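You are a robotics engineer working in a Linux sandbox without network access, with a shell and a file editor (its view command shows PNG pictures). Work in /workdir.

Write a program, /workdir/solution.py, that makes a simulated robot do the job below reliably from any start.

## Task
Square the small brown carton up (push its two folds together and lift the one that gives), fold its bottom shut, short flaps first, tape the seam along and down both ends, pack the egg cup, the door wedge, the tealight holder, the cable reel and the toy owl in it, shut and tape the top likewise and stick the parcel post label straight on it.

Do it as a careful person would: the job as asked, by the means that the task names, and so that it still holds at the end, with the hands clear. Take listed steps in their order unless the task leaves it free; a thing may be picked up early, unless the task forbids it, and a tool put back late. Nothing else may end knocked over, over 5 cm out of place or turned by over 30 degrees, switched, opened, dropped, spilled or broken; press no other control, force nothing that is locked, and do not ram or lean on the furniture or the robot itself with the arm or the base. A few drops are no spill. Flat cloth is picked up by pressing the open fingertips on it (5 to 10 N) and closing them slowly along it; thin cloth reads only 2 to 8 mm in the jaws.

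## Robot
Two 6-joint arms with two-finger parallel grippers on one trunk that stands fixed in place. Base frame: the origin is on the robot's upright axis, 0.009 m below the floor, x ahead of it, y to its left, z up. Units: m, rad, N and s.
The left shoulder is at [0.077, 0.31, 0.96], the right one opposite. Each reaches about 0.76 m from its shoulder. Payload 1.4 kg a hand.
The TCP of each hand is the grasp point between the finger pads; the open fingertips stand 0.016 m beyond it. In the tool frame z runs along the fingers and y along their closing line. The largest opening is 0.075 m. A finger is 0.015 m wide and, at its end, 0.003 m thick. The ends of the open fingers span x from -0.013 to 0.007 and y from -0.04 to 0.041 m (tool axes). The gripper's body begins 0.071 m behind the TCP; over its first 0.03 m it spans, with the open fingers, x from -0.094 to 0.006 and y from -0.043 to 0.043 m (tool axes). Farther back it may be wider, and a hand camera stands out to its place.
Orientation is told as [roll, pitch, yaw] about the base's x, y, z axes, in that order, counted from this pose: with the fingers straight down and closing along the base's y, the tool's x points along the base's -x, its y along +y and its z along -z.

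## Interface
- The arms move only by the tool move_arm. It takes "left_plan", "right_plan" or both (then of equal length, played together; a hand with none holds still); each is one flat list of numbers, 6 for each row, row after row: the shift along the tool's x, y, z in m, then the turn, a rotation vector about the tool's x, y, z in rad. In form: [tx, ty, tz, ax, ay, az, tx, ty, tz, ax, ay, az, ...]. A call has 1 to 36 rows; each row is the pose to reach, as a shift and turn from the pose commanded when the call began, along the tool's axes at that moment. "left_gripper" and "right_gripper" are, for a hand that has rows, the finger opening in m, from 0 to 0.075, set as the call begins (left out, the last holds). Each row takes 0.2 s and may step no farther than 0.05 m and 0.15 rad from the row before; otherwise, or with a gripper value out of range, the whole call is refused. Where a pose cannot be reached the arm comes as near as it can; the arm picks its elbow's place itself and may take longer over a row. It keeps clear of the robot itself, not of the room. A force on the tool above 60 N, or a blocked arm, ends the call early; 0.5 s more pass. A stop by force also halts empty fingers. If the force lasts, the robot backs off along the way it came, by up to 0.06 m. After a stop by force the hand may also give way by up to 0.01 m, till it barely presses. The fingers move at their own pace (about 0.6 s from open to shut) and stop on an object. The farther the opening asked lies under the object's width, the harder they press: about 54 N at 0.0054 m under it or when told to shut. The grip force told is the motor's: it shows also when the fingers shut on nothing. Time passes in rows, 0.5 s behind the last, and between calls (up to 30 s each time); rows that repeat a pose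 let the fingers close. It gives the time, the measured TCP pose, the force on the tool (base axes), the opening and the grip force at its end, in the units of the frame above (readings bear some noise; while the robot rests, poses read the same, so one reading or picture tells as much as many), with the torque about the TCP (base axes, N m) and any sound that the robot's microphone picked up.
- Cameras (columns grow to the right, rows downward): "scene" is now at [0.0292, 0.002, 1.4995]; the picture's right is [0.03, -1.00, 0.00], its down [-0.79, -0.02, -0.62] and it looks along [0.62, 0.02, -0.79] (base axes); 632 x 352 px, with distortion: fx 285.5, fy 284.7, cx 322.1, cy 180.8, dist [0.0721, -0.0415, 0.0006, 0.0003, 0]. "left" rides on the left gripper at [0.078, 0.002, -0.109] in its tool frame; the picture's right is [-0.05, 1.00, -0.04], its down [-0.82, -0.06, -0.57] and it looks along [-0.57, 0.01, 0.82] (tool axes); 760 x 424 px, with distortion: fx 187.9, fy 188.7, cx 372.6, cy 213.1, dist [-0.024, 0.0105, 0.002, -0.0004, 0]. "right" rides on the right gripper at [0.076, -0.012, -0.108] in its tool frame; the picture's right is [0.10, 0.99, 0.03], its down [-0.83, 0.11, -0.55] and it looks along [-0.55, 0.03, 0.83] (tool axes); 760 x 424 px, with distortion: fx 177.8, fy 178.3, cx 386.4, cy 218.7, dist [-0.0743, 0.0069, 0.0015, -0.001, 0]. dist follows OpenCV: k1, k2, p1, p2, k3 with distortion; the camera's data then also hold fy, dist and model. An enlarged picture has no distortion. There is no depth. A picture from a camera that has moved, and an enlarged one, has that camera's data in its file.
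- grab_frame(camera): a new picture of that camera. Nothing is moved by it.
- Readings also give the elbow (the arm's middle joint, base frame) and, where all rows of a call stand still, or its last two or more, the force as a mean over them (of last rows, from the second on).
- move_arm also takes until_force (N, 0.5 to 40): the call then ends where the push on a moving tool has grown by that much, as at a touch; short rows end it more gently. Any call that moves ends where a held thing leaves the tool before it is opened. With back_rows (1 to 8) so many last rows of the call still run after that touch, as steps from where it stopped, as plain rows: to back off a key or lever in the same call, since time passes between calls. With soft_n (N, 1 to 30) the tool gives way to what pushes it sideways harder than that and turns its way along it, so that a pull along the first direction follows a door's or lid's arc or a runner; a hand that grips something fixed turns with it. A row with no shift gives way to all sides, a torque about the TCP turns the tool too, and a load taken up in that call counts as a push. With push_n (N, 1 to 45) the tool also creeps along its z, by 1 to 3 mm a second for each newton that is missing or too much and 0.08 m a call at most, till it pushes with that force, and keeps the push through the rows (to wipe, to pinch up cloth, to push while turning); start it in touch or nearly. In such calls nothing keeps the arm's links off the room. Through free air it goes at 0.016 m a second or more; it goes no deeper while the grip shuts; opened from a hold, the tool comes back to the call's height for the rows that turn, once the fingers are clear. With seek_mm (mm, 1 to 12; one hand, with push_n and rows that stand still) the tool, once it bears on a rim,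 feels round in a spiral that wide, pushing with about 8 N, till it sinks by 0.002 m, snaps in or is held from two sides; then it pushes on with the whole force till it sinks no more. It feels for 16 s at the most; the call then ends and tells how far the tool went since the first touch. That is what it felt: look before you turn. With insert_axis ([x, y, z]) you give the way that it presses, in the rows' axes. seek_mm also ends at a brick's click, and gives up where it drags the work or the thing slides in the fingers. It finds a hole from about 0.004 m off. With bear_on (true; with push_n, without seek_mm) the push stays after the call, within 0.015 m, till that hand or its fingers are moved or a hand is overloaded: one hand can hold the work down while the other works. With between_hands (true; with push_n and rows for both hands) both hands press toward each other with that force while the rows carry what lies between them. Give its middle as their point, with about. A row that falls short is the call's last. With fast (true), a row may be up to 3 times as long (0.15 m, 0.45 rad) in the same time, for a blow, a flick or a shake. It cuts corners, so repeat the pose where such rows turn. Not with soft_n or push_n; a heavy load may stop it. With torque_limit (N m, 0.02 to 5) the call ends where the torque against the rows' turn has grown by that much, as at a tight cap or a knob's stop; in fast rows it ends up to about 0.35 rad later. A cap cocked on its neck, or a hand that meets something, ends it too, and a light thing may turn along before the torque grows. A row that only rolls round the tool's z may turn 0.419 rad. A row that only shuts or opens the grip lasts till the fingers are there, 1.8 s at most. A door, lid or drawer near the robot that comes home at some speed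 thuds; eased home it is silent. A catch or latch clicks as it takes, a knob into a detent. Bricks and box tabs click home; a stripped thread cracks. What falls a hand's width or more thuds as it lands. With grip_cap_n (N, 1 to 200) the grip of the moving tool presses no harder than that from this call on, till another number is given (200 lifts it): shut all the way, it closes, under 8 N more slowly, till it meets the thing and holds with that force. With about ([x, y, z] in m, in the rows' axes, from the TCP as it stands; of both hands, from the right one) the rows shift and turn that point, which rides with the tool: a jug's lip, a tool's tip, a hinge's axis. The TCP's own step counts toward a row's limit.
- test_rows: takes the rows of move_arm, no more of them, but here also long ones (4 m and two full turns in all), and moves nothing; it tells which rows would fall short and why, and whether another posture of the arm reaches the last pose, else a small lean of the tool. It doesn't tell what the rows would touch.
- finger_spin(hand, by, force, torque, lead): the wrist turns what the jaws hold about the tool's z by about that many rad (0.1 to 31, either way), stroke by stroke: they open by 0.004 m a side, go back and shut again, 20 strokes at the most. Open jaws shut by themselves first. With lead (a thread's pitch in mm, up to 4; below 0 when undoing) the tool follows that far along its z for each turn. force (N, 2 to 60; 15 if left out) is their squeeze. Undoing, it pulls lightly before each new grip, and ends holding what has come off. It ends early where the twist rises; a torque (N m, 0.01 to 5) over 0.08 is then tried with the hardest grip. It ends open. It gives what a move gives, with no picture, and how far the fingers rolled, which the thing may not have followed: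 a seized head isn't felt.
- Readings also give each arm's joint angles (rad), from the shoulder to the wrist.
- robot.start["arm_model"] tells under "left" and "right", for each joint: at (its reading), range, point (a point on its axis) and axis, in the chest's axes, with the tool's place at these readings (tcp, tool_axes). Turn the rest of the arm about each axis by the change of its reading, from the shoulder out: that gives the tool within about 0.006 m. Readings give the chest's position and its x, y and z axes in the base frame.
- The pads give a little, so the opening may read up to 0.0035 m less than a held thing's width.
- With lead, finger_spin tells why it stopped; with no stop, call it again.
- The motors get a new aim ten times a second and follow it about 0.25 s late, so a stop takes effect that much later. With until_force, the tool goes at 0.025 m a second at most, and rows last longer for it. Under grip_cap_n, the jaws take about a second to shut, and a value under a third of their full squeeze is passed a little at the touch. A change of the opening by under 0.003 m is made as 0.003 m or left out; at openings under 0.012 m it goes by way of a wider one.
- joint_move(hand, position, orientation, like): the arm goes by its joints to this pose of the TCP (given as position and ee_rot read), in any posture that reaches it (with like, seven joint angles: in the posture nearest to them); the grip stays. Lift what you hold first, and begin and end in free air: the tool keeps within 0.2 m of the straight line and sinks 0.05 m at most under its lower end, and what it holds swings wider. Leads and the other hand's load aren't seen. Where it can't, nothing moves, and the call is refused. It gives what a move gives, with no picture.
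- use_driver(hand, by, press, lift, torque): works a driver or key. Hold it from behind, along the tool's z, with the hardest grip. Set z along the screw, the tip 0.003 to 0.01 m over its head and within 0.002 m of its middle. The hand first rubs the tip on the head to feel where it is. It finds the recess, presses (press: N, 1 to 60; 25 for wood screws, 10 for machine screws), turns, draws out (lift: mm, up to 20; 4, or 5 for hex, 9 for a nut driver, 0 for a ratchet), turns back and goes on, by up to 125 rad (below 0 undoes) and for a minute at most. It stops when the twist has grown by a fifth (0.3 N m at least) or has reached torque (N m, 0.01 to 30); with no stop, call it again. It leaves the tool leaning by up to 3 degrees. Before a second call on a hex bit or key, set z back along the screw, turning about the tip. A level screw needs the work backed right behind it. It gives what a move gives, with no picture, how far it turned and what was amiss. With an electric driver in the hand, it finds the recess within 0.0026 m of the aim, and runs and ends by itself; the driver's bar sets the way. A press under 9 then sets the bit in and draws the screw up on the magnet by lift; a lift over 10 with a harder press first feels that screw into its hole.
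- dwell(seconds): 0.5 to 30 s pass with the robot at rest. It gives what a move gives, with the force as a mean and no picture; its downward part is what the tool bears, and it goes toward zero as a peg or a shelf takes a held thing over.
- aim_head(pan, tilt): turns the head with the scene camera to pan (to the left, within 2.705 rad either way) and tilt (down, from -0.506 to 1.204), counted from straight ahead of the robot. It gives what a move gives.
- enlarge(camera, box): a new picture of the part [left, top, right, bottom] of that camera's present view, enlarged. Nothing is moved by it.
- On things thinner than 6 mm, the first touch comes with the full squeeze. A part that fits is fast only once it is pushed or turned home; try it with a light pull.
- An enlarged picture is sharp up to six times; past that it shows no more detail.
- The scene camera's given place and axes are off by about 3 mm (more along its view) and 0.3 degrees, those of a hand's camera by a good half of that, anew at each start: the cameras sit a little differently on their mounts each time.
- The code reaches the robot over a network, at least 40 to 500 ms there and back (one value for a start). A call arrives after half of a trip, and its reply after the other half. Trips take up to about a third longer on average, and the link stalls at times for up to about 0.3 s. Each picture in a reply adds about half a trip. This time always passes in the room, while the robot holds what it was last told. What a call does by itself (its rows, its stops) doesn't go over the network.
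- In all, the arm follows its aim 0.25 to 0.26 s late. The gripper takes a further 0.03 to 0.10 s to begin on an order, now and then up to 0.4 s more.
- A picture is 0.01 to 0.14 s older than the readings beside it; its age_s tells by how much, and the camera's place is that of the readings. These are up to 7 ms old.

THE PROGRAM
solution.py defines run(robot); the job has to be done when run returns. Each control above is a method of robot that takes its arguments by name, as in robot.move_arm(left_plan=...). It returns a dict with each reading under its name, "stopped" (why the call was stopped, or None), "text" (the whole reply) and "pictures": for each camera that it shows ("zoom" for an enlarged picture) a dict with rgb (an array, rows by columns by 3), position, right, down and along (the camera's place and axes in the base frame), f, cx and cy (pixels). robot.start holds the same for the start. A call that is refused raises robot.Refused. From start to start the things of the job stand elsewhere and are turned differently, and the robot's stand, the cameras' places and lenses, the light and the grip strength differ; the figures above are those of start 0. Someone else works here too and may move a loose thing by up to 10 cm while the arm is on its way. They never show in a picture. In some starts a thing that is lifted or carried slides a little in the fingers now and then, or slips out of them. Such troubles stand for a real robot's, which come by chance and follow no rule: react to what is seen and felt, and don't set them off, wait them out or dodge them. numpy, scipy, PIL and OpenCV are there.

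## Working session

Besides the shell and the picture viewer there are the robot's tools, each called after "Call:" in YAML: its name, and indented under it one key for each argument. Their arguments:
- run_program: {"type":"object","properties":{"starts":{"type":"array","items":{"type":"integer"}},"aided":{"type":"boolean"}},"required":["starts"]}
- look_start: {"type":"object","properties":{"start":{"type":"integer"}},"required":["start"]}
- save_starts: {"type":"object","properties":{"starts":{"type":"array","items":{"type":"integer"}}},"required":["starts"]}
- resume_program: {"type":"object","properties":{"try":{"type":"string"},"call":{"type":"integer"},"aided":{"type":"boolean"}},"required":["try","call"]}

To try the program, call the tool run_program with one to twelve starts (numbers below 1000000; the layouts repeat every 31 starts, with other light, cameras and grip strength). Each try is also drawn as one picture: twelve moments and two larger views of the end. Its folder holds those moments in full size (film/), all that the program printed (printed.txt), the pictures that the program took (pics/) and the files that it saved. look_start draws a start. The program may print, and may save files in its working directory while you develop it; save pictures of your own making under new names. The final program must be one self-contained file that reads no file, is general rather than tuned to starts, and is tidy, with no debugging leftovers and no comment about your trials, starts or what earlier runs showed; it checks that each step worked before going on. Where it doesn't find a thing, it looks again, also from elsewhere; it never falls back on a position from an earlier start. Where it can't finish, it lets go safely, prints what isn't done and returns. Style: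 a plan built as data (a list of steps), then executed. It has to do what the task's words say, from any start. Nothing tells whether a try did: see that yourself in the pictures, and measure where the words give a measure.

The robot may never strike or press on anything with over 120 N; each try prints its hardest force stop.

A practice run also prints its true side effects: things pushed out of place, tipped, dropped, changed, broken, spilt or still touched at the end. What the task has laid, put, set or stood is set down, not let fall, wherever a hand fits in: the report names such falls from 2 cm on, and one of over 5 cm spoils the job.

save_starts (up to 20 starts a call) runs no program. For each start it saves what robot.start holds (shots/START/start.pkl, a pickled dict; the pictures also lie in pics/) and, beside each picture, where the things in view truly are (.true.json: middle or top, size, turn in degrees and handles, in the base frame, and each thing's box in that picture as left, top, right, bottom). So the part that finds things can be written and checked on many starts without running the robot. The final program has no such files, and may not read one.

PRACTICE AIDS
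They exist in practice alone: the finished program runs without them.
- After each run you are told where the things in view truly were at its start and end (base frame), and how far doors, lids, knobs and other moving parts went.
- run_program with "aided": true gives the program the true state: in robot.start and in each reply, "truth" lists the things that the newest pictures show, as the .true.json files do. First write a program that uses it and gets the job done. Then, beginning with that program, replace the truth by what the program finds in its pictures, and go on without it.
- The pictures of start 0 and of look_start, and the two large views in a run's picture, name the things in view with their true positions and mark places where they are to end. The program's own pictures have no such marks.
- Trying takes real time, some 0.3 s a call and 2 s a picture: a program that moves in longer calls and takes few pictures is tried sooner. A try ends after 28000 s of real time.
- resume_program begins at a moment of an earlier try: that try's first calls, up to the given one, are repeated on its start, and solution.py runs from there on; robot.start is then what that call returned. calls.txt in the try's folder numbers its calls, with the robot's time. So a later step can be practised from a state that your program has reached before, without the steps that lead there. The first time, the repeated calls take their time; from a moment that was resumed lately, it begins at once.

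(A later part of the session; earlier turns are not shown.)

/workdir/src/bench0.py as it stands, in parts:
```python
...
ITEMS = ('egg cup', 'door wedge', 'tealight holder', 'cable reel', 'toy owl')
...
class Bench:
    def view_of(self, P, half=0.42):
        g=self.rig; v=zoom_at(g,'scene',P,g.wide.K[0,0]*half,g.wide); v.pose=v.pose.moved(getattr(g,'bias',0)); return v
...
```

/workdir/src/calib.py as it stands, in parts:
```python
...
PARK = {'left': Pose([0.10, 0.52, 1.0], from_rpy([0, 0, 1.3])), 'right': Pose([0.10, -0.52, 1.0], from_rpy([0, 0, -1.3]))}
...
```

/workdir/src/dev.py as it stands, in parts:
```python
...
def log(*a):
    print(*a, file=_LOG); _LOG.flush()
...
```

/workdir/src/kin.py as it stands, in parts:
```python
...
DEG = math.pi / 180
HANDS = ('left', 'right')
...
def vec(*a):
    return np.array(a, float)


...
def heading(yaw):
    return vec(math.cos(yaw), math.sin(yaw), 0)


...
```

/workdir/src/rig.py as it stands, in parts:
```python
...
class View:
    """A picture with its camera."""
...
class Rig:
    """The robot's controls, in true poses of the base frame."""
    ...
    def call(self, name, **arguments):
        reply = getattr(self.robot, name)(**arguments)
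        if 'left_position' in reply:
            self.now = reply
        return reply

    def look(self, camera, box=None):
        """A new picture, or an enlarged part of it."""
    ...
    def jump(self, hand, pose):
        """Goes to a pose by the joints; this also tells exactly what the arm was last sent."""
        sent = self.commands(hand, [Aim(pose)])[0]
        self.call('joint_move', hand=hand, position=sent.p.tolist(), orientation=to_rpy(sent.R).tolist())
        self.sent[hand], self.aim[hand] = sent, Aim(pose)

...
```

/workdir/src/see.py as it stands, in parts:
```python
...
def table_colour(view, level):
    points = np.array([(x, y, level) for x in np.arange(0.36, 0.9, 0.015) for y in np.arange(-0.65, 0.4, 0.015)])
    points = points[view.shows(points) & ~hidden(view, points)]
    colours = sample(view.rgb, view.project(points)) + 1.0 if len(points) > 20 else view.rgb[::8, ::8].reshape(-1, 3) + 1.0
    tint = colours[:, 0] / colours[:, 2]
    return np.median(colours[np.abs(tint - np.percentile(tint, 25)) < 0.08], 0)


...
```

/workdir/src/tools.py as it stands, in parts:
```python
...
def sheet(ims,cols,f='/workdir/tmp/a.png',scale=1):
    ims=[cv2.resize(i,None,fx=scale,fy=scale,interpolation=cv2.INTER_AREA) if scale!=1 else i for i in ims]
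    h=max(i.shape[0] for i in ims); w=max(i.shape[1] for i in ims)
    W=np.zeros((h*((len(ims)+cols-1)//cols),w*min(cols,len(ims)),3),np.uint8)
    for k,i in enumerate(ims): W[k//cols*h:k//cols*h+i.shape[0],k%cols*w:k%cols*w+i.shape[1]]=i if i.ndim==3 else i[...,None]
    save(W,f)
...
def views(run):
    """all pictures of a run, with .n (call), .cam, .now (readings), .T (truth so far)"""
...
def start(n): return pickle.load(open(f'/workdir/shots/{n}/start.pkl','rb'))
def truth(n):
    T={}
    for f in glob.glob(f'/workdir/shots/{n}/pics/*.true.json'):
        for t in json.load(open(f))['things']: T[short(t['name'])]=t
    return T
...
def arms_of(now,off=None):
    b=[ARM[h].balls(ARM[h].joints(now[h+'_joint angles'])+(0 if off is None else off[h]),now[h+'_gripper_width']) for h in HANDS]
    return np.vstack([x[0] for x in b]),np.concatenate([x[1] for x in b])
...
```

```bash
cd /workdir && cat exp/base.py src/dev.py src/fake.py src/tools.py mk lg zs; cat exp/e14.py exp/e16.py exp/e18.py exp/e20.py
```

```text
ROLLER=vec(.235,-.033,0)
GUN_BALLS=np.array([[x,0,0,.021] for x in (-.045,-.015,.015,.05)]+[[.129+.028*math.cos(a),.0265+.028*math.sin(a),0,.033] for a in np.arange(6)*math.pi/3]+[[.19,-.015,-.005,.026],[.225,-.025,.012,.02],[.225,-.025,-.012,.02]])
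def gun_boxes(G): return [Box(G*Pose([.005,0,0]),(.066,.013,.018)),Box(G*Pose([.125,.0265,0]),(.057,.053,.029)),Box(G*Pose([.21,-.015,0]),(.04,.032,.029))]
def gun_at(roller,d,al):
    n=np.cross(UP,d); x=rot(n,al)@-UP; R=np.column_stack([x,np.cross(n,x),n]); return Pose(roller-R@ROLLER,R)
def grasp(phi,rev,gx):
    z=vec(math.sin(phi),0,-math.cos(phi)); return Pose([gx,0,-0.006],axes(z,[1 if rev else -1,0,0]))
def tip(p,z,x):
    R=axes(z,x); return Pose(p-0.016*R[:,2],R)
def tbox(t,extra=0): return Box(Pose(vec(*t['centre'])+[0,0,extra/2],rot(UP,t['yaw']*DEG)),vec(*t['size'])/2+[0,0,extra/2])
def true_gun(g):
    t=g.T['blue tape gun']; return Pose(t['handles'][0],rot(UP,t['yaw']*DEG))
def hold(g,K):
    if K is None: g.payload['right']=(0,np.zeros(3)); g.held['right']=None
    else: g.payload['right']=(5.2,K.local([.1,.01,0])); g.held['right']=np.c_[K.local(GUN_BALLS[:,:3]),GUN_BALLS[:,3]]; g.obstacles.pop('gun',None)
def begin(robot):
    g=Rig(robot)
    for h in HANDS: g.jump(h,PARK[h])
    g.call('aim_head',pan=-0.3,tilt=1.0); v=g.look('scene'); g.wide=v
    c=g.T['carton']; zt=c['centre'][2]-0.00175
    x0=np.r_[(vec(*c['centre'])+0.075*heading(c['yaw']*DEG))[:2],zt,c['yaw']*DEG]
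    C=flat_carton(*x0)
    g.obstacles['table']=[Box(Pose([0.7,0,zt-0.3]),(.6,1.2,.3))]
    g.obstacles['things']=[Box(Pose([0.7,0,zt]),(.6,1.2,.08))]
    g.obstacles['back']=[Box(Pose([0.9,0,zt]),(.2,1.2,.3))]
    for h in HANDS: calibrate(g,h,C,zt)
    del g.obstacles['things']
    for n,e in (('label feeder',0),('order tray',0.04)):
        if n in g.T: g.obstacles[n]=[tbox(g.T[n],e)]
    if 'blue tape gun' in g.T: g.obstacles['gun']=gun_boxes(true_gun(g))
    g.zt=zt; g.C=C
    checkpoint(g,g,'calibrated')
    return g
def again(robot,run,n):
    g=restore(run,n); g.robot=robot; return g
def peek(g,P,half=0.25):
    v=zoom_at(g,'scene',P,g.wide.K[0,0]*half,g.wide); v.pose=v.pose.moved(getattr(g,'bias',0)); return v
def regrip_gun(g):
    G=true_gun(g); K=grasp(10*DEG,0,0.02)
    g.travel('right',(G*K).back(0.08),0.06); g.move({'right':G*K},step=0.015,rest=1); g.grip('right',0,5,grip_cap_n=200); hold(g,K)
    G2=Pose([0.37,-0.60,G.p[2]],rot(UP,-116*DEG))
    g.move({'right':[(G*K).moved(0.03*UP),(G2*K).moved(0.03*UP)]},step=0.02); g.move({'right':G2*K},step=0.01); hold(g,None); g.move({'right':G2*K},rest=2)
    g.grip('right',0.06); g.move({'right':(G2*K).back(0.08)}); g.obstacles['gun']=gun_boxes(G2)
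    g.look('right'); log(G2,g.T['blue tape gun'])
    g.G2=G2
def take_gun(g):
    G2=g.G2; K=g.K=grasp(5*DEG,1,0.03)
    g.travel('right',(G2*K).back(0.08),0.06); g.move({'right':G2*K},step=0.015,rest=1); g.grip('right',0,5,grip_cap_n=200); hold(g,K)
    g.move({'right':(G2*K).moved(0.08*UP)},step=0.015,rest=1)
def choose(g,hand,options,opening=0.0,ignore=('carton','arm'),what=''):
    """options: (cost, poses, value)"""
    n=len(options[0][1]); q,slack=g.arm[hand].inverse([p for o in options for p in o[1]])
    room=g.room(hand,q,opening,ignore).reshape(-1,n).min(1); slack=slack.reshape(-1,n).min(1)
    score=np.minimum(slack/0.25,1)+np.minimum(room/0.02,1)-np.array([o[0] for o in options])-10*(slack<0.02)
    i=int(score.argmax()); log('choose',what,hand,options[i][2],'slack %.2f room %.3f'%(slack[i],room[i])); return options[i][2]
def locate(g,C,tag=''):
    v=peek(g,C.pose.p,0.42)
    def make(x):
        c=Carton(Pose(C.pose.p+vec(x[0],x[1],0),rotv([x[4],x[5],x[2]])@C.pose.R),C.corner+x[3],C.flaps+x[6:].reshape(2,4))
        B=c.panels(); dz=(g.zt-min(b.pose.p[2]-np.abs(b.pose.R[2])@b.half for b in B))*UP
        c.pose=c.pose.moved(dz)
        for b in B: b.pose.p+=dz
        return c,B
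    x,s=fit_outline([v],g.zt,lambda x:make(x)[1],np.r_[.02,.02,.15,.15,.01,.01,[.1]*8],(0.07,0.04,0.02,0.01,0.005))
    c=make(x)[0]; g.C=c; g.obstacles['carton']=c.panels()
    log('locate',tag,c.pose.p,'yaw %.1f corner %.1f'%(bearing(c.pose.R[:,0])/DEG,c.corner/DEG),np.round(c.flaps/DEG).ravel(),'%.2f'%s,'| front',c.panels()[9].pose.p,g.T['carton']['centre'],g.T['carton']['yaw'],angles(g))
    return c
def square(g):
    u,v=g.C.pose.R[:,0],g.C.pose.R[:,2]; O=vec(*g.C.pose.p[:2],g.zt)-0.185*u
    def L(a,psi,tilt):
        d=rot(UP,psi*DEG)@u; return tip(O-(0.003+0.007*math.sin(psi*DEG))*u+0.002*UP,leaning(d,(tilt+max(0,a-90)/45*(60-tilt))*DEG),np.cross(d,UP))
    def R(a,psi):
        d=rot(UP,-psi*DEG)@-u; return tip(O+(0.223+0.15*math.cos(a*DEG)+a*0.00005)*u+(0.15*math.sin(a*DEG)+max(0,a-60)*0.00012)*UP,leaning(d,(35+a*0.1)*DEG),np.cross(UP,d))
    ign=('carton','arm','table')
    pl=choose(g,'left',[(abs(p)/100+abs(t-40)/40,[L(2,p,t).moved(-0.012*u),L(135,p,t)],(p,t)) for p in range(0,41,10) for t in (30,35,40,45)],0,ign)
    pr=choose(g,'right',[(abs(p)/100,[R(2,p).moved(0.012*u),R(2,p).moved(0.05*UP),R(45,p),R(90,p),R(135,p)],(p,)) for p in range(0,41,10)],0.01,ign)
    l0,r0=L(2,*pl),R(2,*pr)
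    g.travel('left',l0.moved(-0.012*u+0.04*UP),0); g.travel('right',r0.moved(0.012*u+0.04*UP),0.01)
    g.move({'left':[l0.moved(-0.012*u),Aim(l0.moved(-0.012*u),-2.5*UP),Aim(l0.moved(0.01*u),-2.5*UP)],'right':[r0.moved(0.012*u),Aim(r0.moved(0.012*u),-2*UP),Aim(r0.moved(-0.012*u),-2*UP)]},step=0.008,rest=1)
    g.move({'left':Aim(l0,6*u-9*UP),'right':Aim(r0,-7*u-3*UP)},step=0.008,rest=2)
    def show(t): a,b=(g.pose(h).at(0,0,0.016)-O for h in HANDS); log('>>',t,angles(g),np.round([a@u,a[2],b@u,b[2],norm(b-a)],4),np.round([g.force(h)@u for h in HANDS],1))
    def go(seq): g.move({'left':[Aim(L(a,*pl),0.8*f*u-(9 if a<60 else 4)*UP) for a,f in seq],'right':[Aim(R(a,*pr),-f*u) for a,f in seq]},step=0.01,rest=2); show(seq[-1])
    g.look('scene'); show('squeeze')
    go([(6,10),(10,13),(12,17)]); go([(20,13),(30,9),(40,6),(50,4)])
    if g.T['left wall']['now']<20: raise Failed('flat')
    go([(a,2) for a in range(60,81,10)])
    for T in (1,30,60):
        go([(a,1) for a in range(80,131,10)]+[(135,1.5)])
        for _ in range(max(1,T//30)): g.call('dwell',seconds=min(T,30))
        go([(a,0) for a in range(130,89,-10)])
        P=g.aim['right']; g.move({'right':P.moved(0.07*u)},rest=3); show('free')
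    g.move({'left':g.aim['left'].moved(-0.02*u+0.03*UP)})
    g.C=Carton(Pose(O+0.11*u+0.0785*UP,g.C.pose.R),90*DEG); locate(g,g.C)
def turn(g,angle,goal,driver='left',height=0.0,yaw=0.0,F=5):
    """about the long axis, near side up for angle>0; ends with its middle at goal"""
    C=g.C; u=C.pose.R[:,0]*np.sign(-C.pose.R[1,0]); v=np.cross(UP,u); S=np.linspace(0,1,9 if abs(angle)<2 else 17)
    corners=np.vstack([b.corners() for b in C.panels()])-C.pose.p; E={'left':u,'right':-u}
    def carton(s,lift=0.012):
        R=rot(UP,yaw*s)@rot(-u,angle*s); p=C.pose.p+s*(goal-C.pose.p); p[2]=g.zt-(corners@R.T)[:,2].min()+lift
        return Pose(p,R)
    def drive(s,lift,spin,t0,t1):
        e=E[driver]; x=rot(-u,spin*DEG)@-UP; t=(t0+s*(t1-t0))*DEG
        return carton(s,lift)*tip(-e*(0.1135+0.006*abs(math.sin(t)))+height*UP,e*math.cos(t)+x*math.sin(t),x)
    def pivot(s,lift,az,tilt,roll):
        e=E[OTHER[driver]]; z=leaning(heading(az*DEG+yaw*s),tilt*DEG); R=axes(z,rot(z,roll*DEG)@-UP)
        en=rot(UP,yaw*s)@e
        return tip(carton(s,lift).at(-e*0.1135+height*UP)-R[:,0]*0.005*np.sign(R[:,0]@en)-R[:,1]*0.002*np.sign(R[:,1]@en),z,R[:,0])
    def keys(f,h,*a): return [f(0,0,*a).moved(-0.025*E[h])]+[f(s,0,*a) for s in S[::2]]+[f(1,0,*a).moved(-0.025*E[h])]
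    pd=choose(g,driver,[((abs(a)+abs(b)+abs(a-b))/400,keys(drive,driver,sp,a,b),(sp,a,b)) for sp in range(-180,180,15) for a in (-35,-18,0,18,35) for b in (-35,-18,0,18,35)],0.045)
    o=OTHER[driver]; opts=[]; B=np.vstack([Arm.FINGER[2:],Arm.FINGER[2:]*[1,-1,1,1],Arm.HAND])
    for a in itertools.product(range(-150,151,15),(40,55,70,85),range(-90,91,30)):
        P=pivot(0,0,*a)
        if ((P.at(B[:,:3])-C.pose.p)@E[o]+B[:,3]).max()<-0.1135: opts.append((1-P.R[:,2]@E[o],keys(pivot,o,*a),a))
    pp=choose(g,o,opts)
    grip=lambda h,s,lift=0.012: drive(s,lift,*pd) if h==driver else pivot(s,lift,*pp)
    e=lambda h,s: rot(UP,yaw*s)@E[h]
    for h in HANDS: g.travel(h,grip(h,0,0).moved(-0.025*E[h]),0.045*(h==driver))
    g.move({h:[grip(h,0,0).moved(0.003*E[h]),Aim(grip(h,0,0),F*E[h])] for h in HANDS},step=0.008,rest=2)
    g.look('left'); g.look('right')
    for part in S[:,None]:
        g.move({h:[Aim(grip(h,s),F*e(h,s)+0.5*UP) for s in part] for h in HANDS},step=0.012,turn=0.08,rest=1); peek(g,C.pose.p,0.42); log(angles(g),[g.force(h) for h in HANDS],g.T['carton']['tilt'],g.T['carton']['centre'],[g.pose(h).p-g.aim[h].p for h in HANDS])
    g.move({h:Aim(grip(h,1,0),F*e(h,1)) for h in HANDS},step=0.005,rest=1)
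    g.move({h:[grip(h,1,0),grip(h,1,0).moved(-0.025*e(h,1))] for h in HANDS},step=0.008)
    end=carton(1,0); locate(g,Carton(Pose(end.p,end.R@C.pose.R),C.corner,C.flaps),'turned')

def slide(g,goal):
    C=g.C.pose; d=unit((C.p-g.arm['right'].base)*[1,1,0]); v=C.R[:,2]
    a=tip(C.p+0.005*UP,leaning(v,20*DEG),-v); b=goal.pose*C.inv()*a
    g.travel('right',a.moved(0.04*UP),0.075); g.move({'right':[a,Aim(a,-6*UP)]},step=0.01,rest=1)
    g.move({'right':Aim(b,-6*UP)},step=0.012,turn=0.05,rest=1); g.move({'right':[b,b.moved(0.05*UP)]},step=0.015)
    g.travel('right',PARK['right'])
    x0=np.r_[goal.pose.p[:2],g.zt,bearing(goal.pose.R[:,0])]; v=peek(g,goal.pose.p,0.4)
    x,s=fit_outline([v],g.zt,lambda x:flat_carton(*(x0+x)).panels(),vec(.02,.02,1e-6,.1),(0.06,0.02,0.008,0.004))
    g.C=flat_carton(*(x0+x)); log('slid',x,s,g.C.panels()[9].pose.p,g.T['carton']['centre'])
    g.bias=vec(*g.T['carton']['centre'])-g.C.panels()[9].pose.p; g.C.pose=g.C.pose.moved(g.bias)
def state(g,tag=''):
    c=g.T['carton']; log('>>',tag,angles(g),c['centre'],c['yaw'],c['tilt'],*[np.round(g.force(h),1) for h in HANDS])
def stand(g,goal):
    C=g.C; u,v=C.pose.R[:,0],C.pose.R[:,2]; E0=C.pose.p+0.1262*v-0.0785*UP; E1=vec(*goal[:2],g.zt)-0.0785*v
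    def hand(E,th,b,psi,side,off=0):
        f=-v*math.cos(b*DEG)+UP*math.sin(b*DEG); z=-f*math.cos(psi*DEG)+u*math.sin(psi*DEG)
        return Pose(E+rot(-u,th*DEG)@(-0.234*v+(0.1553+off)*UP),axes(z,side*u))
    def keys(b0,b1,psi,side):
        P=hand(E0,0,b0,psi,side); Q=hand(E1,90,b1,psi,side)
        return [P.moved(-0.05*v),P,hand(E0-0.08*v,b0,b0,psi,side).moved(0.005*UP),hand((E0+2*E1)/3,45,45,psi,side).moved(0.01*UP),hand(E1,b1,b1,psi,side).moved(0.012*UP),Q,Q.moved(0.045*UP)]
    best=None
    for h in HANDS:
        o=[(b0/100+(90-b1)/100+abs(psi)/200,keys(b0,b1,psi,side),(b0,b1,psi,side)) for b0 in (0,12,25) for b1 in (60,65,70,80) for psi in range(-50,51,10) for side in (1,-1) if psi*side<=20]
        p=choose(g,h,o,0.04); K=keys(*p); q,s=g.arm[h].inverse(K); sc=min(s.min()/0.25,1)+min(g.room(h,q,0.04,('carton','arm')).min()/0.02,1)
        if best is None or sc>best[0]: best=(sc,h,p)
    _,h,p=best; K=keys(*p)
    g.travel(OTHER[h],PARK[OTHER[h]]); g.travel(h,K[0],0.05); g.move({h:K[1]},step=0.015,rest=1)
    g.move({h:[K[1]]*6},{h:0},grip_cap_n=25); state(g,g.width(h))
    g.move({h:K[2:5]},step=0.015,turn=0.08,rest=3); peek(g,C.pose.p,0.5); state(g,g.width(h))
    g.move({h:K[4].moved(-0.012*UP)},step=0.005,rest=1); g.grip(h,0.05); peek(g,C.pose.p,0.5); state(g)
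    g.move({h:[hand(E1,t,*p[1:]) for t in np.linspace(p[1],90,5)]},step=0.01,rest=2); peek(g,C.pose.p,0.5); state(g)
    g.move({h:K[-1]},step=0.015); state(g)
    g.C=Carton(Pose(vec(*goal[:2],g.zt+0.126),rot(-u,90*DEG)@C.pose.R),C.corner); g.obstacles['carton']=g.C.panels()
    g.travel(h,PARK[h]); locate(g,g.C)
def with_flaps(C,end,d):
    f=C.flaps.copy()
    for i,a in d.items(): f[end,i]=a*DEG
    return Carton(C.pose,C.corner,f)
def on_flap(C,end,i,a,r=0.058,along=0.0,gap=0.0):
    b=with_flaps(C,end,{i:a}).panels()[3*i+1+end]
    return b.pose.at(along,-(0.00175+0.006+gap),(2*end-1)*(r-0.0378)),b.pose.R[:,1]
def fold(g,end,I,A,along=0.0,r=0.058):
    C=g.C; sc=lambda a: with_flaps(C,end,{j:a for j in I.values()}).panels()
    W,_=steer(g,{h:[touching(*on_flap(C,end,i,a,r,along),sc(a)) for a in A] for h,i in I.items()})
    def P(h,a,gap=0,F=0):
        k=np.interp(a,A,range(len(A))); j=min(int(k),len(A)-2); R=W[h][j].toward(W[h][j+1],k-j).R
        p,n=on_flap(C,end,I[h],a,r,along,gap); return Aim(Pose(p-R@TIP,R),F*n)
    return P
def view_pose(g,hand,target,eye,other=None):
    arm=g.arm[hand]; Q=np.random.default_rng(1).uniform([-1.4,-.5,.6,-1.4,-1.4,-1.9],[1.4,1.5,2.8,1.4,1.4,1.9],(60000,6))
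    p,R=arm.chain(Q)[:2]; c=p+R@vec(.078,0,-.109); a=R@vec(-.57,0,.82); f=R@unit(vec(-.15,0,1))
    cost=norm(c-eye)/0.1+3*(1-(unit(target-c)*f).sum(1))*3
    i=np.argsort(cost)[:300]; r=g.room(hand,Q[i]); i=i[r>0.05][0]; log('view',c[i],eye,cost[i]); return arm.forward(Q[i])
# ---- development aids (not part of the final program) ----
import pickle, json, time, glob, os
np.set_printoptions(precision=4, suppress=True, linewidth=170)
Pose.__repr__ = lambda s: '[%.4f %.4f %.4f | %.1f %.1f %.1f]' % (*s.p, *np.degrees(to_rpy(s.R)))
_LOG = open('log.txt', 'w')
_STD = ('clock', 'left_', 'right_', 'chest', 'head pan', 'left joints allow', 'right joints allow')
_call0 = Rig.call
def log(*a):
    print(*a, file=_LOG); _LOG.flush()
def _short(n): return n.replace('small brown carton ', '').replace('small brown ', '')
def _call(self, name, **k):
    if not hasattr(self, 'n'):
        self.n = 0; self.T = {_short(t['name']): dict(t, n=0) for t in self.robot.start.get('truth', [])}
    self.n += 1
    try:
        r = _call0(self, name, **k)
    except Exception as e:
        log('#%d %s REFUSED %s' % (self.n, name, e)); raise
    extra = [l for l in r['text'].split('\n') if not l.startswith(_STD)] if name not in ('enlarge', 'grab_frame') else []
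    opts = {a: (round(b, 4) if isinstance(b, float) else b) for a, b in k.items() if not a.endswith('_plan') and a not in ('position', 'orientation', 'like')}
    s = '#%d %s t=%s %s' % (self.n, name, r.get('clock'), opts or '')
    if name not in ('enlarge', 'grab_frame') and 'left_position' in r:
        for h in HANDS:
            if h + '_plan' in k or k.get('hand') == h or name == 'dwell':
                s += '\n     %s %s F%s w%.4f' % (h[0], self.pose(h), r[h + '_wrist_force'], self.width(h))
    if extra: s += '\n     !! ' + ' | '.join(extra)
    log(s)
    for t in r.get('truth', []): self.T[_short(t['name'])] = dict(t, n=self.n)
    rec = {a: b for a, b in r.items() if a != 'pictures'}
    rec['name'] = name; rec['args'] = k; rec['n'] = self.n
    rec['cams'] = {c: {a: b for a, b in p.items() if a != 'rgb'} for c, p in r.get('pictures', {}).items()}
    rec['offset'] = {h: self.offset[h].copy() for h in HANDS}
    rec['sent'] = {h: (self.sent[h].p, self.sent[h].R) for h in HANDS}
    with open('rec.pkl', 'ab') as f: pickle.dump(rec, f)
    return r
Rig.call = _call
def truth0(robot):
    return {_short(t['name']): dict(t, n=0) for t in robot.start.get('truth', [])}
def zoom_at(g, cam, P, half, v=None):
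    v = v or g.look(cam)
    c = v.project(np.asarray(P, float))
    hw = half; hh = half * v.h / v.w
    c = np.clip(c, [hw, hh], [v.w - hw, v.h - hh])
    return g.look(cam, [c[0] - hw, c[1] - hh, c[0] + hw, c[1] + hh])
def angles(g):
    return ' '.join('%s:%s%s' % (''.join(w[0] for w in n.split()), int(t['now']), '' if t['n'] >= g.n - 3 else '?') for n, t in sorted(g.T.items()) if 'now' in t)
def _plain(o):
    if isinstance(o, dict): return {k: _plain(v) for k, v in o.items()}
    if isinstance(o, (list, tuple)): return type(o)(_plain(v) for v in o)
    if type(o).__name__ in globals() and hasattr(o, '__dict__') and not isinstance(o, type):
        return {'__cls__': type(o).__name__, **{k: _plain(v) for k, v in o.__dict__.items() if k != 'robot'}}
    return o
def _live(o):
    if isinstance(o, dict):
        d = {k: _live(v) for k, v in o.items() if k != '__cls__'}
        if '__cls__' not in o: return d
        x = object.__new__(globals()[o['__cls__']]); x.__dict__.update(d); return x
    if isinstance(o, (list, tuple)): return type(o)(_live(v) for v in o)
    return o
def checkpoint(g, state, tag=''):
    """state: anything; g is stored in it or beside it"""
    pickle.dump(_plain(state), open('ck_%d.pkl' % g.n, 'wb')); log('== CHECKPOINT', g.n, tag)
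def restore(run, n):
    d = glob.glob('/workdir/runs/%s*' % run if 'start' not in run else '/workdir/runs/' + run)[0]
    k = max(k for k in (int(f.split('ck_')[1][:-4]) for f in glob.glob(d + '/ck_*')) if k <= n)
    state = _live(pickle.load(open(d + '/ck_%d.pkl' % k, 'rb'))); g = getattr(state, 'rig', state)
    with open(d + '/rec.pkl', 'rb') as f:
        while g.n < n:
            r = pickle.load(f)
            if r['n'] <= k: continue
            g.n = r['n']
            if 'left_position' in r: g.now = r
            for t in r.get('truth', []): g.T[_short(t['name'])] = dict(t, n=g.n)
            for h in HANDS:
                if h + '_plan' in r['args']:
                    w = r['args'][h + '_plan'][-6:]; g.aim[h] = Aim(g.pose(h))
                    g.sent[h] = g.reading(h) if r['stopped'] or 'out of reach' in r['text'] else Pose(*r['sent'][h]) * Pose(w[:3], rotv(w[3:]))
    return state
"""dry run of solution.py with a kinematic stand-in: python3 src/fake.py run n"""
import sys,os,runpy,pickle,glob,time
sys.path.insert(0,'/workdir/src')
import tools
from tools import *
class Fake:
    class Refused(Exception): pass
    def __init__(s,run,n):
        rs=[r for r in recs(run) if r['n']<=n and 'left_position' in r]; s.now=dict(rs[-1]); s.now['truth']=[]; s.now['text']='clock'; s.now['stopped']=None
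        s.start=dict(s.now,pictures=start(6)['pictures']); s.t=0
    def __getattr__(s,name):
        def f(**k):
            if name in('grab_frame','enlarge'): return dict(text='',pictures={'zoom' if name=='enlarge' else k['camera']:s.start['pictures'][k['camera']]})
            s.now=dict(s.now)
            if name=='move_arm':
                rig=sys._getframe(1).f_locals['self']
                for h in HANDS:
                    if h+'_plan' in k:
                        r=k[h+'_plan'][-6:]; p=rig.sent[h]*Pose(r[:3],rotv(r[3:])); q=ARM[h].inverse([p])[0][0]; d=ARM[h].side
                        s.now[h+'_position']=list(p.p); s.now[h+'_ee_rot']=list(to_rpy(p.R)); s.now[h+'_joint angles']=[d*q[0],q[1],0,q[2],q[3],math.pi/2-d*q[4],-d*q[5]]
                        s.now[h+'_gripper_width']=k.get(h+'_gripper',s.now[h+'_gripper_width']); n=len(k[h+'_plan'])/30
                s.t+=n+.7
            return s.now
        return f
os.makedirs('/workdir/tmp/fake',exist_ok=True); os.chdir('/workdir/tmp/fake')
G=runpy.run_path('/workdir/solution.py'); g=G['run'].__globals__
g['Bench'].find_carton=lambda b,*a,**k: b.carton
def _fi(b,n): b.items[n]=b.rig.obstacles[n][0]; return b.items[n]
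g['Bench'].find_item=_fi
_w=g['Rig'].width
g['Rig'].width=lambda r,h: {'take_gun':.022,'pick':.046}.get(sys._getframe(1).f_code.co_name) or _w(r,h)
r=Fake(sys.argv[1],int(sys.argv[2])); t=time.time()
try: G['run'](r)
finally: os.system("grep -v '^#[0-9]* [a-z_]* t=\\|^     [lr] \\|^>>' log.txt | cut -c1-220"); print('sim %.0f s, cpu %.0f s'%(r.t,time.time()-t))
"""offline helpers"""
import sys, json, glob, pickle, os, time
sys.path.insert(0,'/workdir/src')
from rig import *
from PIL import Image
np.set_printoptions(precision=4,suppress=True,linewidth=170)
Pose.__repr__ = lambda s: '[%.4f %.4f %.4f | %.1f %.1f %.1f]' % (*s.p, *np.degrees(to_rpy(s.R)))
ARM={h:Arm(h) for h in HANDS}
def load(f):
    f=sorted(glob.glob(f))[0] if '*' in f else f
    d=json.load(open(f[:-4]+'.json')); d['rgb']=np.array(Image.open(f).convert('RGB'))
    v=View(d); v.file=f
    return v
def ortho(v,frame,x0,x1,y0,y1,res,grid=None):
    xs=np.arange(x0,x1,res); ys=np.arange(y1,y0,-res)
    X,Y=np.meshgrid(xs,ys)
    uv=v.project(frame.at(np.stack([X,Y,0*X],-1))).astype(np.float32)
    im=cv2.remap(v.rgb,uv[...,0],uv[...,1],cv2.INTER_CUBIC)
    if grid:
        o=im.copy()
        for x in np.arange(np.ceil(x0/grid),x1/grid):
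            c=int(round((x*grid-x0)/res)); cv2.line(o,(c,0),(c,im.shape[0]),(255,255,255),1); cv2.putText(im,'%d'%round(x*grid*1000),(c+1,10),0,0.33,(255,255,0))
        for y in np.arange(np.ceil(y0/grid),y1/grid):
            c=int(round((y1-y*grid)/res)); cv2.line(o,(0,c),(im.shape[1],c),(255,255,255),1); cv2.putText(im,'%d'%round(y*grid*1000),(1,c-1),0,0.33,(255,255,0))
        im=(0.8*im+0.2*o).astype(np.uint8)
    return im
def save(im,f='/workdir/tmp/a.png'): Image.fromarray(im).save(f)
def sheet(ims,cols,f='/workdir/tmp/a.png',scale=1):
    ims=[cv2.resize(i,None,fx=scale,fy=scale,interpolation=cv2.INTER_AREA) if scale!=1 else i for i in ims]
    h=max(i.shape[0] for i in ims); w=max(i.shape[1] for i in ims)
    W=np.zeros((h*((len(ims)+cols-1)//cols),w*min(cols,len(ims)),3),np.uint8)
    for k,i in enumerate(ims): W[k//cols*h:k//cols*h+i.shape[0],k%cols*w:k%cols*w+i.shape[1]]=i if i.ndim==3 else i[...,None]
    save(W,f)
def rundir(run): return sorted(glob.glob('/workdir/runs/%s*'%run if 'start' not in run else '/workdir/runs/'+run))[0]
def recs(run):
    out=[]
    with open(rundir(run)+'/rec.pkl','rb') as f:
        while True:
            try: out.append(pickle.load(f))
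            except EOFError: return out
def short(n): return n.replace('small brown carton ', '').replace('small brown ', '')
def views(run):
    """all pictures of a run, with .n (call), .cam, .now (readings), .T (truth so far)"""
    fs=[f for f in sorted(glob.glob(rundir(run)+'/pics/*.png'),key=lambda f:int(os.path.basename(f).split('_')[0])) if not os.path.basename(f).startswith('000')]
    rs=recs(run); k=sum(r['name'] in('grab_frame','enlarge') for r in rs)
    out=[];now=None;T={}
    metas=[(f,json.load(open(f[:-4]+'.json'))) for f in fs]; i=0
    for r in rs:
        if 'left_position' in r: now=r
        for t in r.get('truth',[]): T[short(t['name'])]=dict(t,n=r['n'])
        if r['name'] in('grab_frame','enlarge'):
            c=list(r['cams'].values())[0]
            j=next((j for j in range(i,len(metas)) if abs(metas[j][1]['f']-c['f'])<.01 and abs(metas[j][1]['cx']-c['cx'])<.01 and np.allclose(metas[j][1]['position'],c['position'],atol=1e-5)),None)
            if j is None: continue
            i=j+1
            v=load(metas[j][0]); v.n=r['n']; v.cam=r['args']['camera']; v.now=now; v.T=dict(T); v.zoom=r['name']=='enlarge'
            if v.cam in HANDS and now:
                v.mount=P(now,v.cam).inv()*v.pose; v.q=ARM[v.cam].joints(now[v.cam+'_joint angles']); v.pose=ARM[v.cam].forward(v.q+r['offset'][v.cam])*v.mount
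            if now: v.arms=arms_of(now,r['offset'])
            out.append(v)
    return out
def P(r,h): return Pose(r[h+'_position'],from_rpy(r[h+'_ee_rot']))
def start(n): return pickle.load(open(f'/workdir/shots/{n}/start.pkl','rb'))
def truth(n):
    T={}
    for f in glob.glob(f'/workdir/shots/{n}/pics/*.true.json'):
        for t in json.load(open(f))['things']: T[short(t['name'])]=t
    return T
from see import *
def arms_of(now,off=None):
    b=[ARM[h].balls(ARM[h].joints(now[h+'_joint angles'])+(0 if off is None else off[h]),now[h+'_gripper_width']) for h in HANDS]
    return np.vstack([x[0] for x in b]),np.concatenate([x[1] for x in b])
def draw(v,boxes,im=None,col=(255,0,0)):
    im=v.rgb.copy() if im is None else im
    o,p,n=outline(v,boxes,0.004)
    if len(o):
      for u in v.project(on_boxes(boxes,o,p)): cv2.circle(im,(int(round(u[0])),int(round(u[1]))),0,col,-1)
    return im
#!/bin/bash
cd /workdir; ./build.py kin rig see calib touch dev bench0 handle tape $(ls src/pack.py src/label.py src/fold.py 2>/dev/null) exp/$1.py
#!/bin/bash
# lg [run] [width] : the log without plain calls (A=1 keeps the flap angles)
d=$(ls -d runs/${1:-}* | tail -1); echo $d; grep -v '^#[0-9]* [a-z_]* t=\|^     [lr] ' $d/log.txt | if [ -z "$A" ]; then sed -E 's/ ?\b[a-z]{2,3}:-?[0-9]+\??//g'; else cat; fi | tr -s ' ' | cut -c1-${2:-200}
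#!/usr/bin/env python3
"""zs run cols width [first last]: sheet of the run's pictures (zooms only unless ALL=1)"""
import sys,os; sys.path.insert(0,'/workdir/src')
from tools import *
os.system('rm -f tmp/a.png'); a=sys.argv; run=a[1] if a[1]!='-' else os.path.basename(sorted(glob.glob('runs/*'))[-1])
vs=[v for v in views(run) if (v.zoom or os.environ.get('ALL')) and (len(a)<5 or int(a[4])<=v.n<=int(a[5]))]
w=int(a[3]); ims=[]
for v in vs:
    im=cv2.resize(v.rgb,(w,w*v.h//v.w),interpolation=cv2.INTER_AREA); cv2.putText(im,str(v.n),(2,12),0,.45,(255,255,0)); ims.append(im)
sheet(ims,int(a[2])); print(len(ims))
def run(robot):
    g=restore('037',213); g.robot=robot
    b=Bench(); b.rig=g; b.level=g.zt; b.grasp=g.K; b.gun=g.G2; b.spot=vec(.38,-.19); b.items={}; b.packed=[]
    b.expect(Carton(Pose([.363,-.212,g.zt+.1262],rot(UP,-91*DEG)),90*DEG,[[0]*4,[math.pi/2]*4]))
    g.obstacles['order tray']=[tbox(g.T['order tray'])]; b.find_item('egg cup')
    park(g,['left']); lay_gun(b,g.G2); b.find_carton(); half_turn(b); checkpoint(g,b,'turned')
    take_gun(b); lay_strip(b); park(g,['left']); lay_gun(b,g.G2); b.find_carton(); checkpoint(g,b,'taped')
    roll_over(b,vec(.39,-.24)); checkpoint(g,b,'lying'); roll_over(b,vec(.39,-.29)); checkpoint(g,b,'over')
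def run(robot):
    b=again(robot,'044',460); g=b.rig; real=bool(robot.start['truth'])
    set_carton(b,b.spot,-90*DEG)
    crease_short_flap(b,0); crease_short_flap(b,1); set_short_flaps(b,138,90); checkpoint(g,b,'short')
    fold_long_flaps(b); checkpoint(g,b,'long')
    if real and min(g.T[n+' top flap']['now'] for n in ('front','back'))<40: return
    take_gun(b); lay_strip(b); park(g,['left']); lay_gun(b,g.G2); b.find_carton(); checkpoint(g,b,'one')
    half_turn(b)
    take_gun(b); lay_strip(b); park(g,['left']); lay_gun(b,g.G2); b.find_carton(); checkpoint(g,b,'two')
def view_pose(g,hand,target,eye,other=None):
    arm=g.arm[hand]; Q=np.random.default_rng(1).uniform([-1.4,-.5,.6,-1.4,-1.4,-1.9],[1.4,1.5,2.8,1.4,1.4,1.9],(60000,6))
    p,R=arm.chain(Q)[:2]; c=p+R@vec(.078,0,-.109); f=R@unit(vec(-.15,0,1))
    cost=norm(c-eye)/0.1+3*(1-(unit(target-c)*f).sum(1))*3
    i=np.argsort(cost)[:300]; r=g.room(hand,Q[i]); i=i[r>0.04][0]; return arm.forward(Q[i])
def run(robot):
    b=again(robot,'049',589); g=b.rig; L=b.find_label(); log(L,list(g.obstacles))
    def see(tag):
        b.view_of(g.pose('right').at(0,0,.04),.2); zoom_at(g,'left',g.pose('right').at(0,0,.04),130); t=g.T['parcel post label']; log('>>',tag,g.pose('right').at(0,0,.016),g.width('right'),np.round(g.force('right'),1),t['centre'],t['yaw'],t['tilt'],t['size'],t['foot_top_z'])
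    o,c=choose(g,'right',{(p,s):p/100 for p in (15,20,25,30,35) for s in (1,-1)},lambda *o:[label_grip(L,*o).moved(-.04*L.R[:,0]),label_grip(L,*o)],0.036,None,('label feeder',))
    P=label_grip(L,*o)
    g.travel('left',view_pose(g,'left',L.at(-.05,0,.03),L.at(-.08,.27,.06)))
    g.travel('right',P.moved(-.04*L.R[:,0]),0.036); g.true_up('right'); see('before')
    g.move({'right':P},step=0.01,rest=1); see('at')
    g.grip('right',0,6,grip_cap_n=30); see('shut'); checkpoint(g,b,'pinched')
    for dx,dz in ((.003,.02),(.012,.05),(.025,.08),(.04,.11),(.04,.15),(-.08,.15)):
        g.move({'right':P.moved(dx*L.R[:,0]+dz*UP)},step=0.006,rest=1); see((dx,dz))
    checkpoint(g,b,'peeled')
def run(robot):
    b=again(robot,'049',589); stick_label(b); checkpoint(b.rig,b,'done')
```

```bash
cd /workdir && cat > tmp/v.py <<'E'
import sys; sys.path.insert(0,'/workdir/src')
from tools import *
ims=[]
for s in (3,6,0,18):
    vs=[v for v in views('016_start%d'%s) if v.cam=='scene']
    print(s,[(v.n,v.zoom,v.rgb.shape,round(v.K[0,0])) for v in vs])
    ims.append([v for v in vs if not v.zoom][0].rgb)
sheet(ims,2,scale=1.5)
E
python3 tmp/v.py; cat build.py; python3 -c "
import sys; sys.path.insert(0,'src')
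from tools import *
T=truth(6)
for k,t in T.items():
    if 'flap' not in k and 'wall' not in k: print(k,{a:b for a,b in t.items() if a not in('name',)})
"
```

```text
3 [(4, False, (352, 632, 3), 218), (5, True, (351, 632, 3), 878)]
6 [(4, False, (352, 632, 3), 294), (5, True, (351, 632, 3), 880)]
0 [(4, False, (352, 632, 3), 286), (5, True, (351, 632, 3), 872)]
18 [(4, False, (352, 632, 3), 240), (5, True, (351, 632, 3), 882)]
#!/usr/bin/env python3
"""usage: build.py part1 part2 ... -> solution.py (parts from src/ or a path); lines with '# LOCAL' are dropped"""
import sys,os
out=[]
for n in sys.argv[1:]:
    p=n if os.path.exists(n) and n.endswith('.py') else f'src/{n}.py'
    out.append(''.join(l for l in open(p) if '# LOCAL' not in l).strip('\n')+'\n')
open('solution.py','w').write('\n\n'.join(out))
compile(open('solution.py').read(),'solution.py','exec')
carton {'centre': [0.425, -0.142, 0.747], 'size': [0.22, 0.101, 0.004], 'yaw': -108.0, 'tilt': 0, 'foot_top_z': [0.745, 0.748], 'box': [141, 183, 217, 219]}
egg cup {'centre': [0.553, 0.073, 0.771], 'size': [0.048, 0.048, 0.045], 'yaw': -117.0, 'tilt': 0, 'foot_top_z': [0.749, 0.794], 'box': [244, 223, 266, 244]}
inside {'top': [0.382, -0.128, 0.823], 'size': [0.208, 0.138], 'yaw': -108.0}
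door wedge {'centre': [0.495, 0.215, 0.765], 'size': [0.081, 0.034, 0.032], 'yaw': -164.0, 'tilt': 0, 'foot_top_z': [0.749, 0.781], 'box': [281, 201, 306, 230]}
tealight holder {'centre': [0.479, 0.135, 0.765], 'size': [0.058, 0.058, 0.033], 'yaw': 154.0, 'tilt': 0, 'foot_top_z': [0.749, 0.781], 'box': [251, 204, 275, 224]}
cable reel {'centre': [0.552, 0.139, 0.762], 'size': [0.048, 0.048, 0.027], 'yaw': 97.0, 'tilt': 0, 'foot_top_z': [0.749, 0.776], 'box': [267, 221, 286, 238]}
toy owl {'centre': [0.485, 0.058, 0.77], 'size': [0.042, 0.042, 0.042], 'yaw': -80.0, 'tilt': 0, 'foot_top_z': [0.749, 0.791], 'box': [228, 209, 250, 227]}
parcel post label {'centre': [0.663, -0.077, 0.82], 'size': [0.076, 0.114, 0.0], 'yaw': -96.0, 'tilt': 0, 'foot_top_z': [0.819, 0.821], 'box': [207, 256, 245, 274]}
```

View /workdir/tmp/a.png

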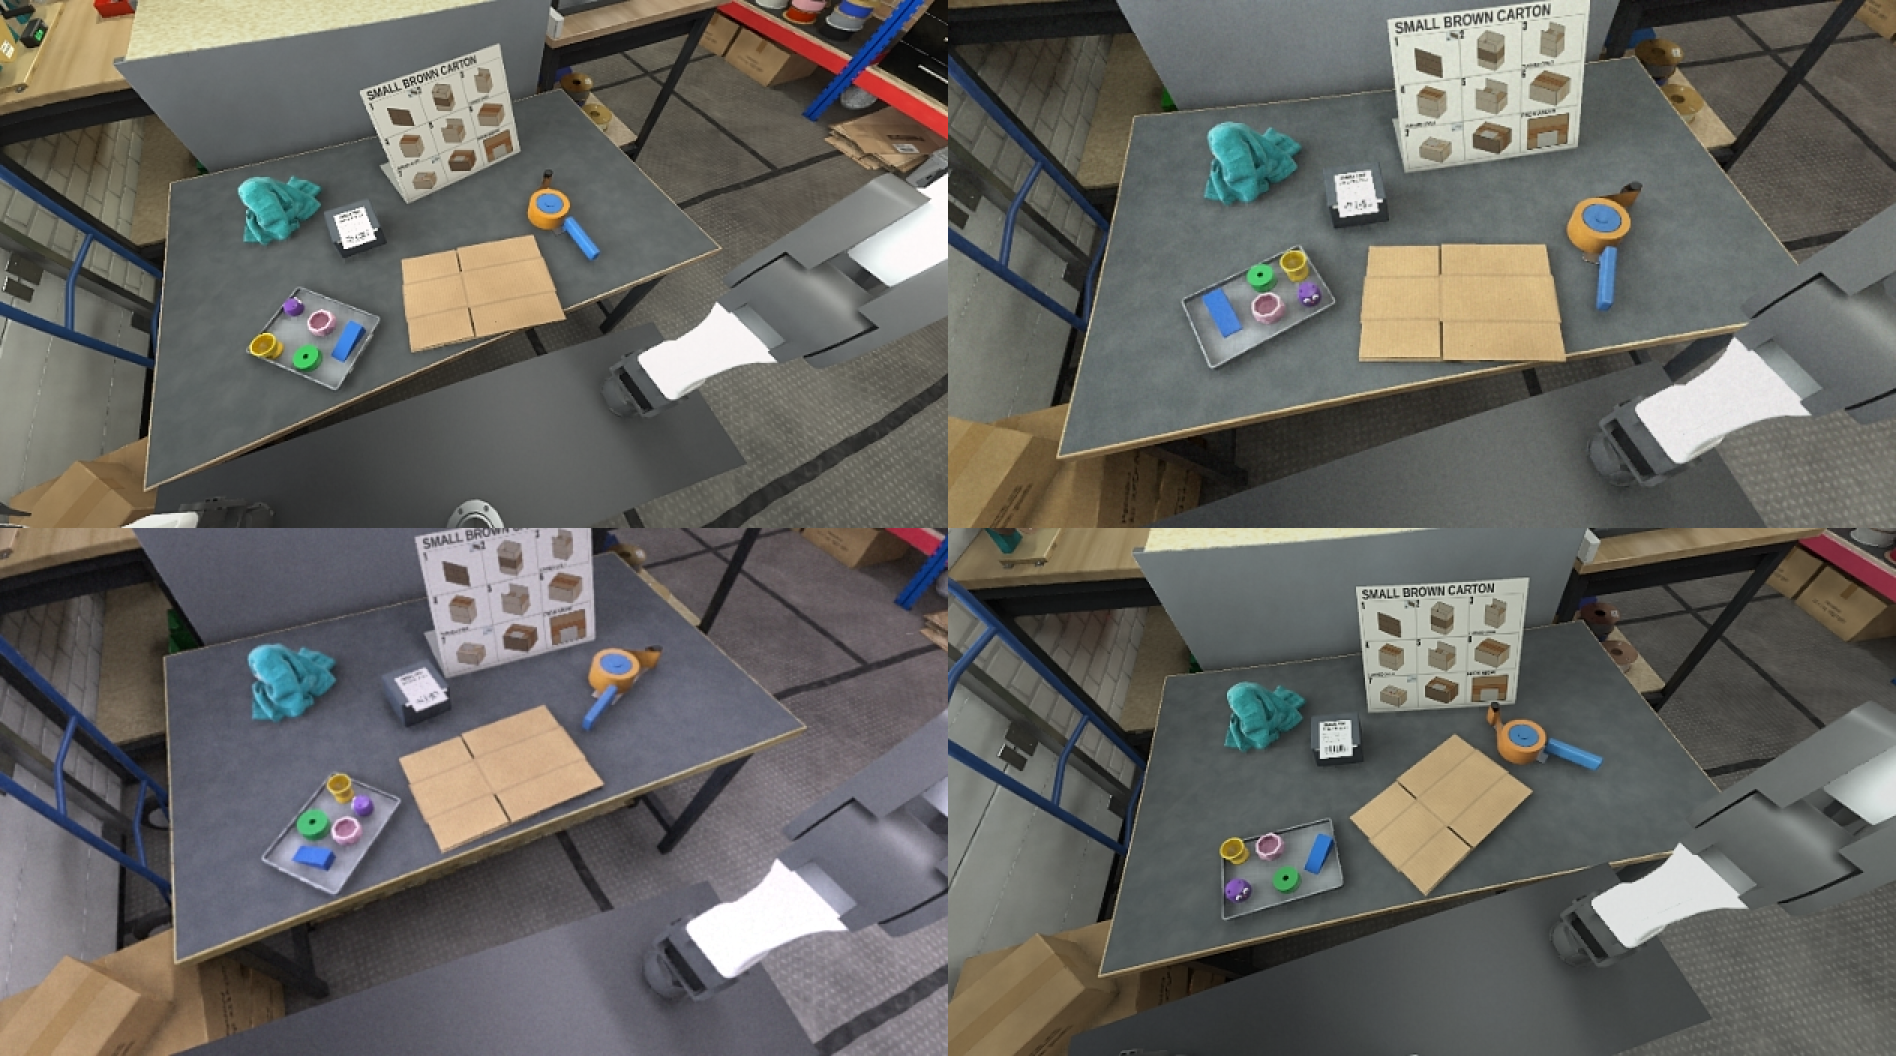

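```bash
cd /workdir && cat > tmp/v.py <<'E'
import sys; sys.path.insert(0,'/workdir/src')
from tools import *
for s in range(31):
    S=start(s); v=View(S['pictures']['scene']); v.arms=arms_of(S); T=truth(s); c=T['carton']; z=c['foot_top_z'][0]
    g=table_colour(v,z); lum=v.rgb.mean(2)
    l=T.get('parcel post label',{}); gun=T.get('blue tape gun',{})
    print(s,'f%d'%v.K[0,0],g.astype(int),np.percentile(lum,[1,99]).astype(int),'C',c['centre'][:2],c['yaw'],'L',l.get('centre',[0,0])[:2],l.get('yaw'),'G',gun.get('centre',[0,0])[:2],gun.get('yaw'))
E
python3 tmp/v.py
```

```text
0 f285 [81 82 94] [ 15 253] C [0.521, -0.143] -82.0 L [0.753, -0.106] -77.0 G [0, 0] None
1 f258 [103 111 119] [ 21 253] C [0.458, -0.255] -80.0 L [0.761, -0.164] -97.0 G [0, 0] None
2 f293 [104 110 110] [ 28 254] C [0.43, -0.085] -68.0 L [0.653, -0.005] -61.0 G [0, 0] None
3 f218 [86 90 89] [ 21 250] C [0.396, -0.068] -95.0 L [0.613, 0.117] -82.0 G [0, 0] None
4 f244 [108 109 107] [ 28 249] C [0.389, -0.209] -91.0 L [0.698, -0.034] -88.0 G [0, 0] None
5 f240 [101 112 109] [ 25 253] C [0.487, -0.073] -75.0 L [0.736, 0.014] -95.0 G [0, 0] None
6 f293 [91 98 98] [ 18 235] C [0.425, -0.142] -108.0 L [0.663, -0.077] -96.0 G [0, 0] None
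7 f290 [103 106 103] [ 19 250] C [0.413, -0.189] -119.0 L [0.629, -0.154] -96.0 G [0, 0] None
8 f264 [123 127 125] [ 24 255] C [0.455, -0.203] -89.0 L [0.671, -0.143] -96.0 G [0, 0] None
9 f271 [ 99 106 108] [ 19 253] C [0.377, -0.269] -77.0 L [0.628, -0.236] -86.0 G [0, 0] None
10 f207 [ 96 102 109] [ 21 254] C [0.395, -0.265] -105.0 L [0.674, -0.197] -82.0 G [0, 0] NoneTraceback (most recent call last):
  File "/workdir/tmp/v.py", line 4, in <module>
    S=start(s); v=View(S['pictures']['scene']); v.arms=arms_of(S); T=truth(s); c=T['carton']; z=c['foot_top_z'][0]
                                                                                 ~^^^^^^^^^^
KeyError: 'carton'
```

```bash
cd /workdir && sed -i "s/c=T\['carton'\]; z=c\['foot_top_z'\]\[0\]/c=T.get('carton',dict(centre=[0,0],yaw=0)); z=.74/; s/range(31)/range(11,31)/; s/,'G',gun.get('centre',\[0,0\])\[:2\],gun.get('yaw')//" tmp/v.py && python3 tmp/v.py
```

```text
11 f270 [90 93 89] [ 16 246] C [0, 0] 0 L [0.712, 0.034] -88.0
12 f263 [ 99 105  99] [ 19 242] C [0.482, -0.196] -92.0 L [0.728, -0.091] -84.0
13 f286 [86 87 89] [ 17 249] C [0.377, -0.102] -86.0 L [0.614, -0.002] -97.0
14 f249 [132 123 125] [ 19 235] C [0.467, -0.302] -70.0 L [0.716, -0.222] -65.0
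15 f257 [ 96 105 107] [ 20 246] C [0.389, -0.275] -73.0 L [0.657, -0.181] -59.0
16 f279 [110 110 108] [ 19 251] C [0.506, -0.226] -79.0 L [0.722, -0.084] -74.0
17 f256 [106 109 114] [ 23 255] C [0, 0] 0 L [0.686, 0.024] -115.0
18 f240 [63 67 67] [ 11 225] C [0.388, -0.151] -63.0 L [0.637, -0.014] -100.0
19 f262 [114 116 119] [ 22 249] C [0.545, -0.185] -103.0 L [0.755, -0.122] -89.0
20 f240 [113 118 114] [ 20 251] C [0.351, -0.098] -98.0 L [0.641, -0.017] -82.0
21 f227 [123 122 127] [ 30 253] C [0.453, -0.149] -75.0 L [0.699, 0.04] -90.0
22 f208 [ 96 102 100] [ 26 248] C [0.393, -0.171] -75.0 L [0.629, -0.025] -102.0
23 f277 [ 97 103 100] [ 21 255] C [0, 0] 0 L [0.754, -0.112] -123.0
24 f228 [190 205 202] [ 46 255] C [0.395, -0.141] -87.0 L [0.666, -0.142] -81.0
25 f232 [102 114 118] [ 20 255] C [0.502, -0.166] -102.0 L [0.753, -0.085] -91.0
26 f233 [130 150 149] [ 18 253] C [0.493, -0.22] -82.0 L [0.726, -0.19] -96.0
27 f238 [ 99 105 112] [ 26 223] C [0.435, -0.118] -90.0 L [0.652, -0.018] -83.0
28 f228 [ 92 102 106] [ 18 218] C [0.423, -0.161] -94.0 L [0.65, -0.051] -89.0
29 f270 [124 130 140] [ 24 253] C [0.419, -0.26] -90.0 L [0.644, -0.213] -94.0
30 f283 [ 91 100  92] [ 21 254] C [0.461, -0.049] -92.0 L [0.695, 0.044] -86.0
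```

```bash
cd /workdir && cat > exp/e21.py <<'E'
def run(robot):
    g=Rig(robot)
    for h in HANDS: g.jump(h,PARK[h])
    g.call('aim_head',pan=-0.3,tilt=1.0); v=g.look('scene'); g.wide=v
    b=Bench(); b.rig=g
    c=g.T['carton']; b.view_of(vec(*c['centre'])+0.075*heading(c['yaw']*DEG),.42)
    b.view_of(np.mean([g.T[n]['centre'] for n in ITEMS],0),.3)
    b.view_of(g.T['parcel post label']['centre'],.2)
    b.view_of(g.T['blue tape gun']['centre'] if 'blue tape gun' in g.T else vec(.55,-.53,.77),.3)
    b.view_of(vec(.5,-.15,.74),.75)
    log(list(g.T))
    g.call('aim_head',pan=2.6,tilt=-.5)
E
./mk e21
```

```text
(no output)
```

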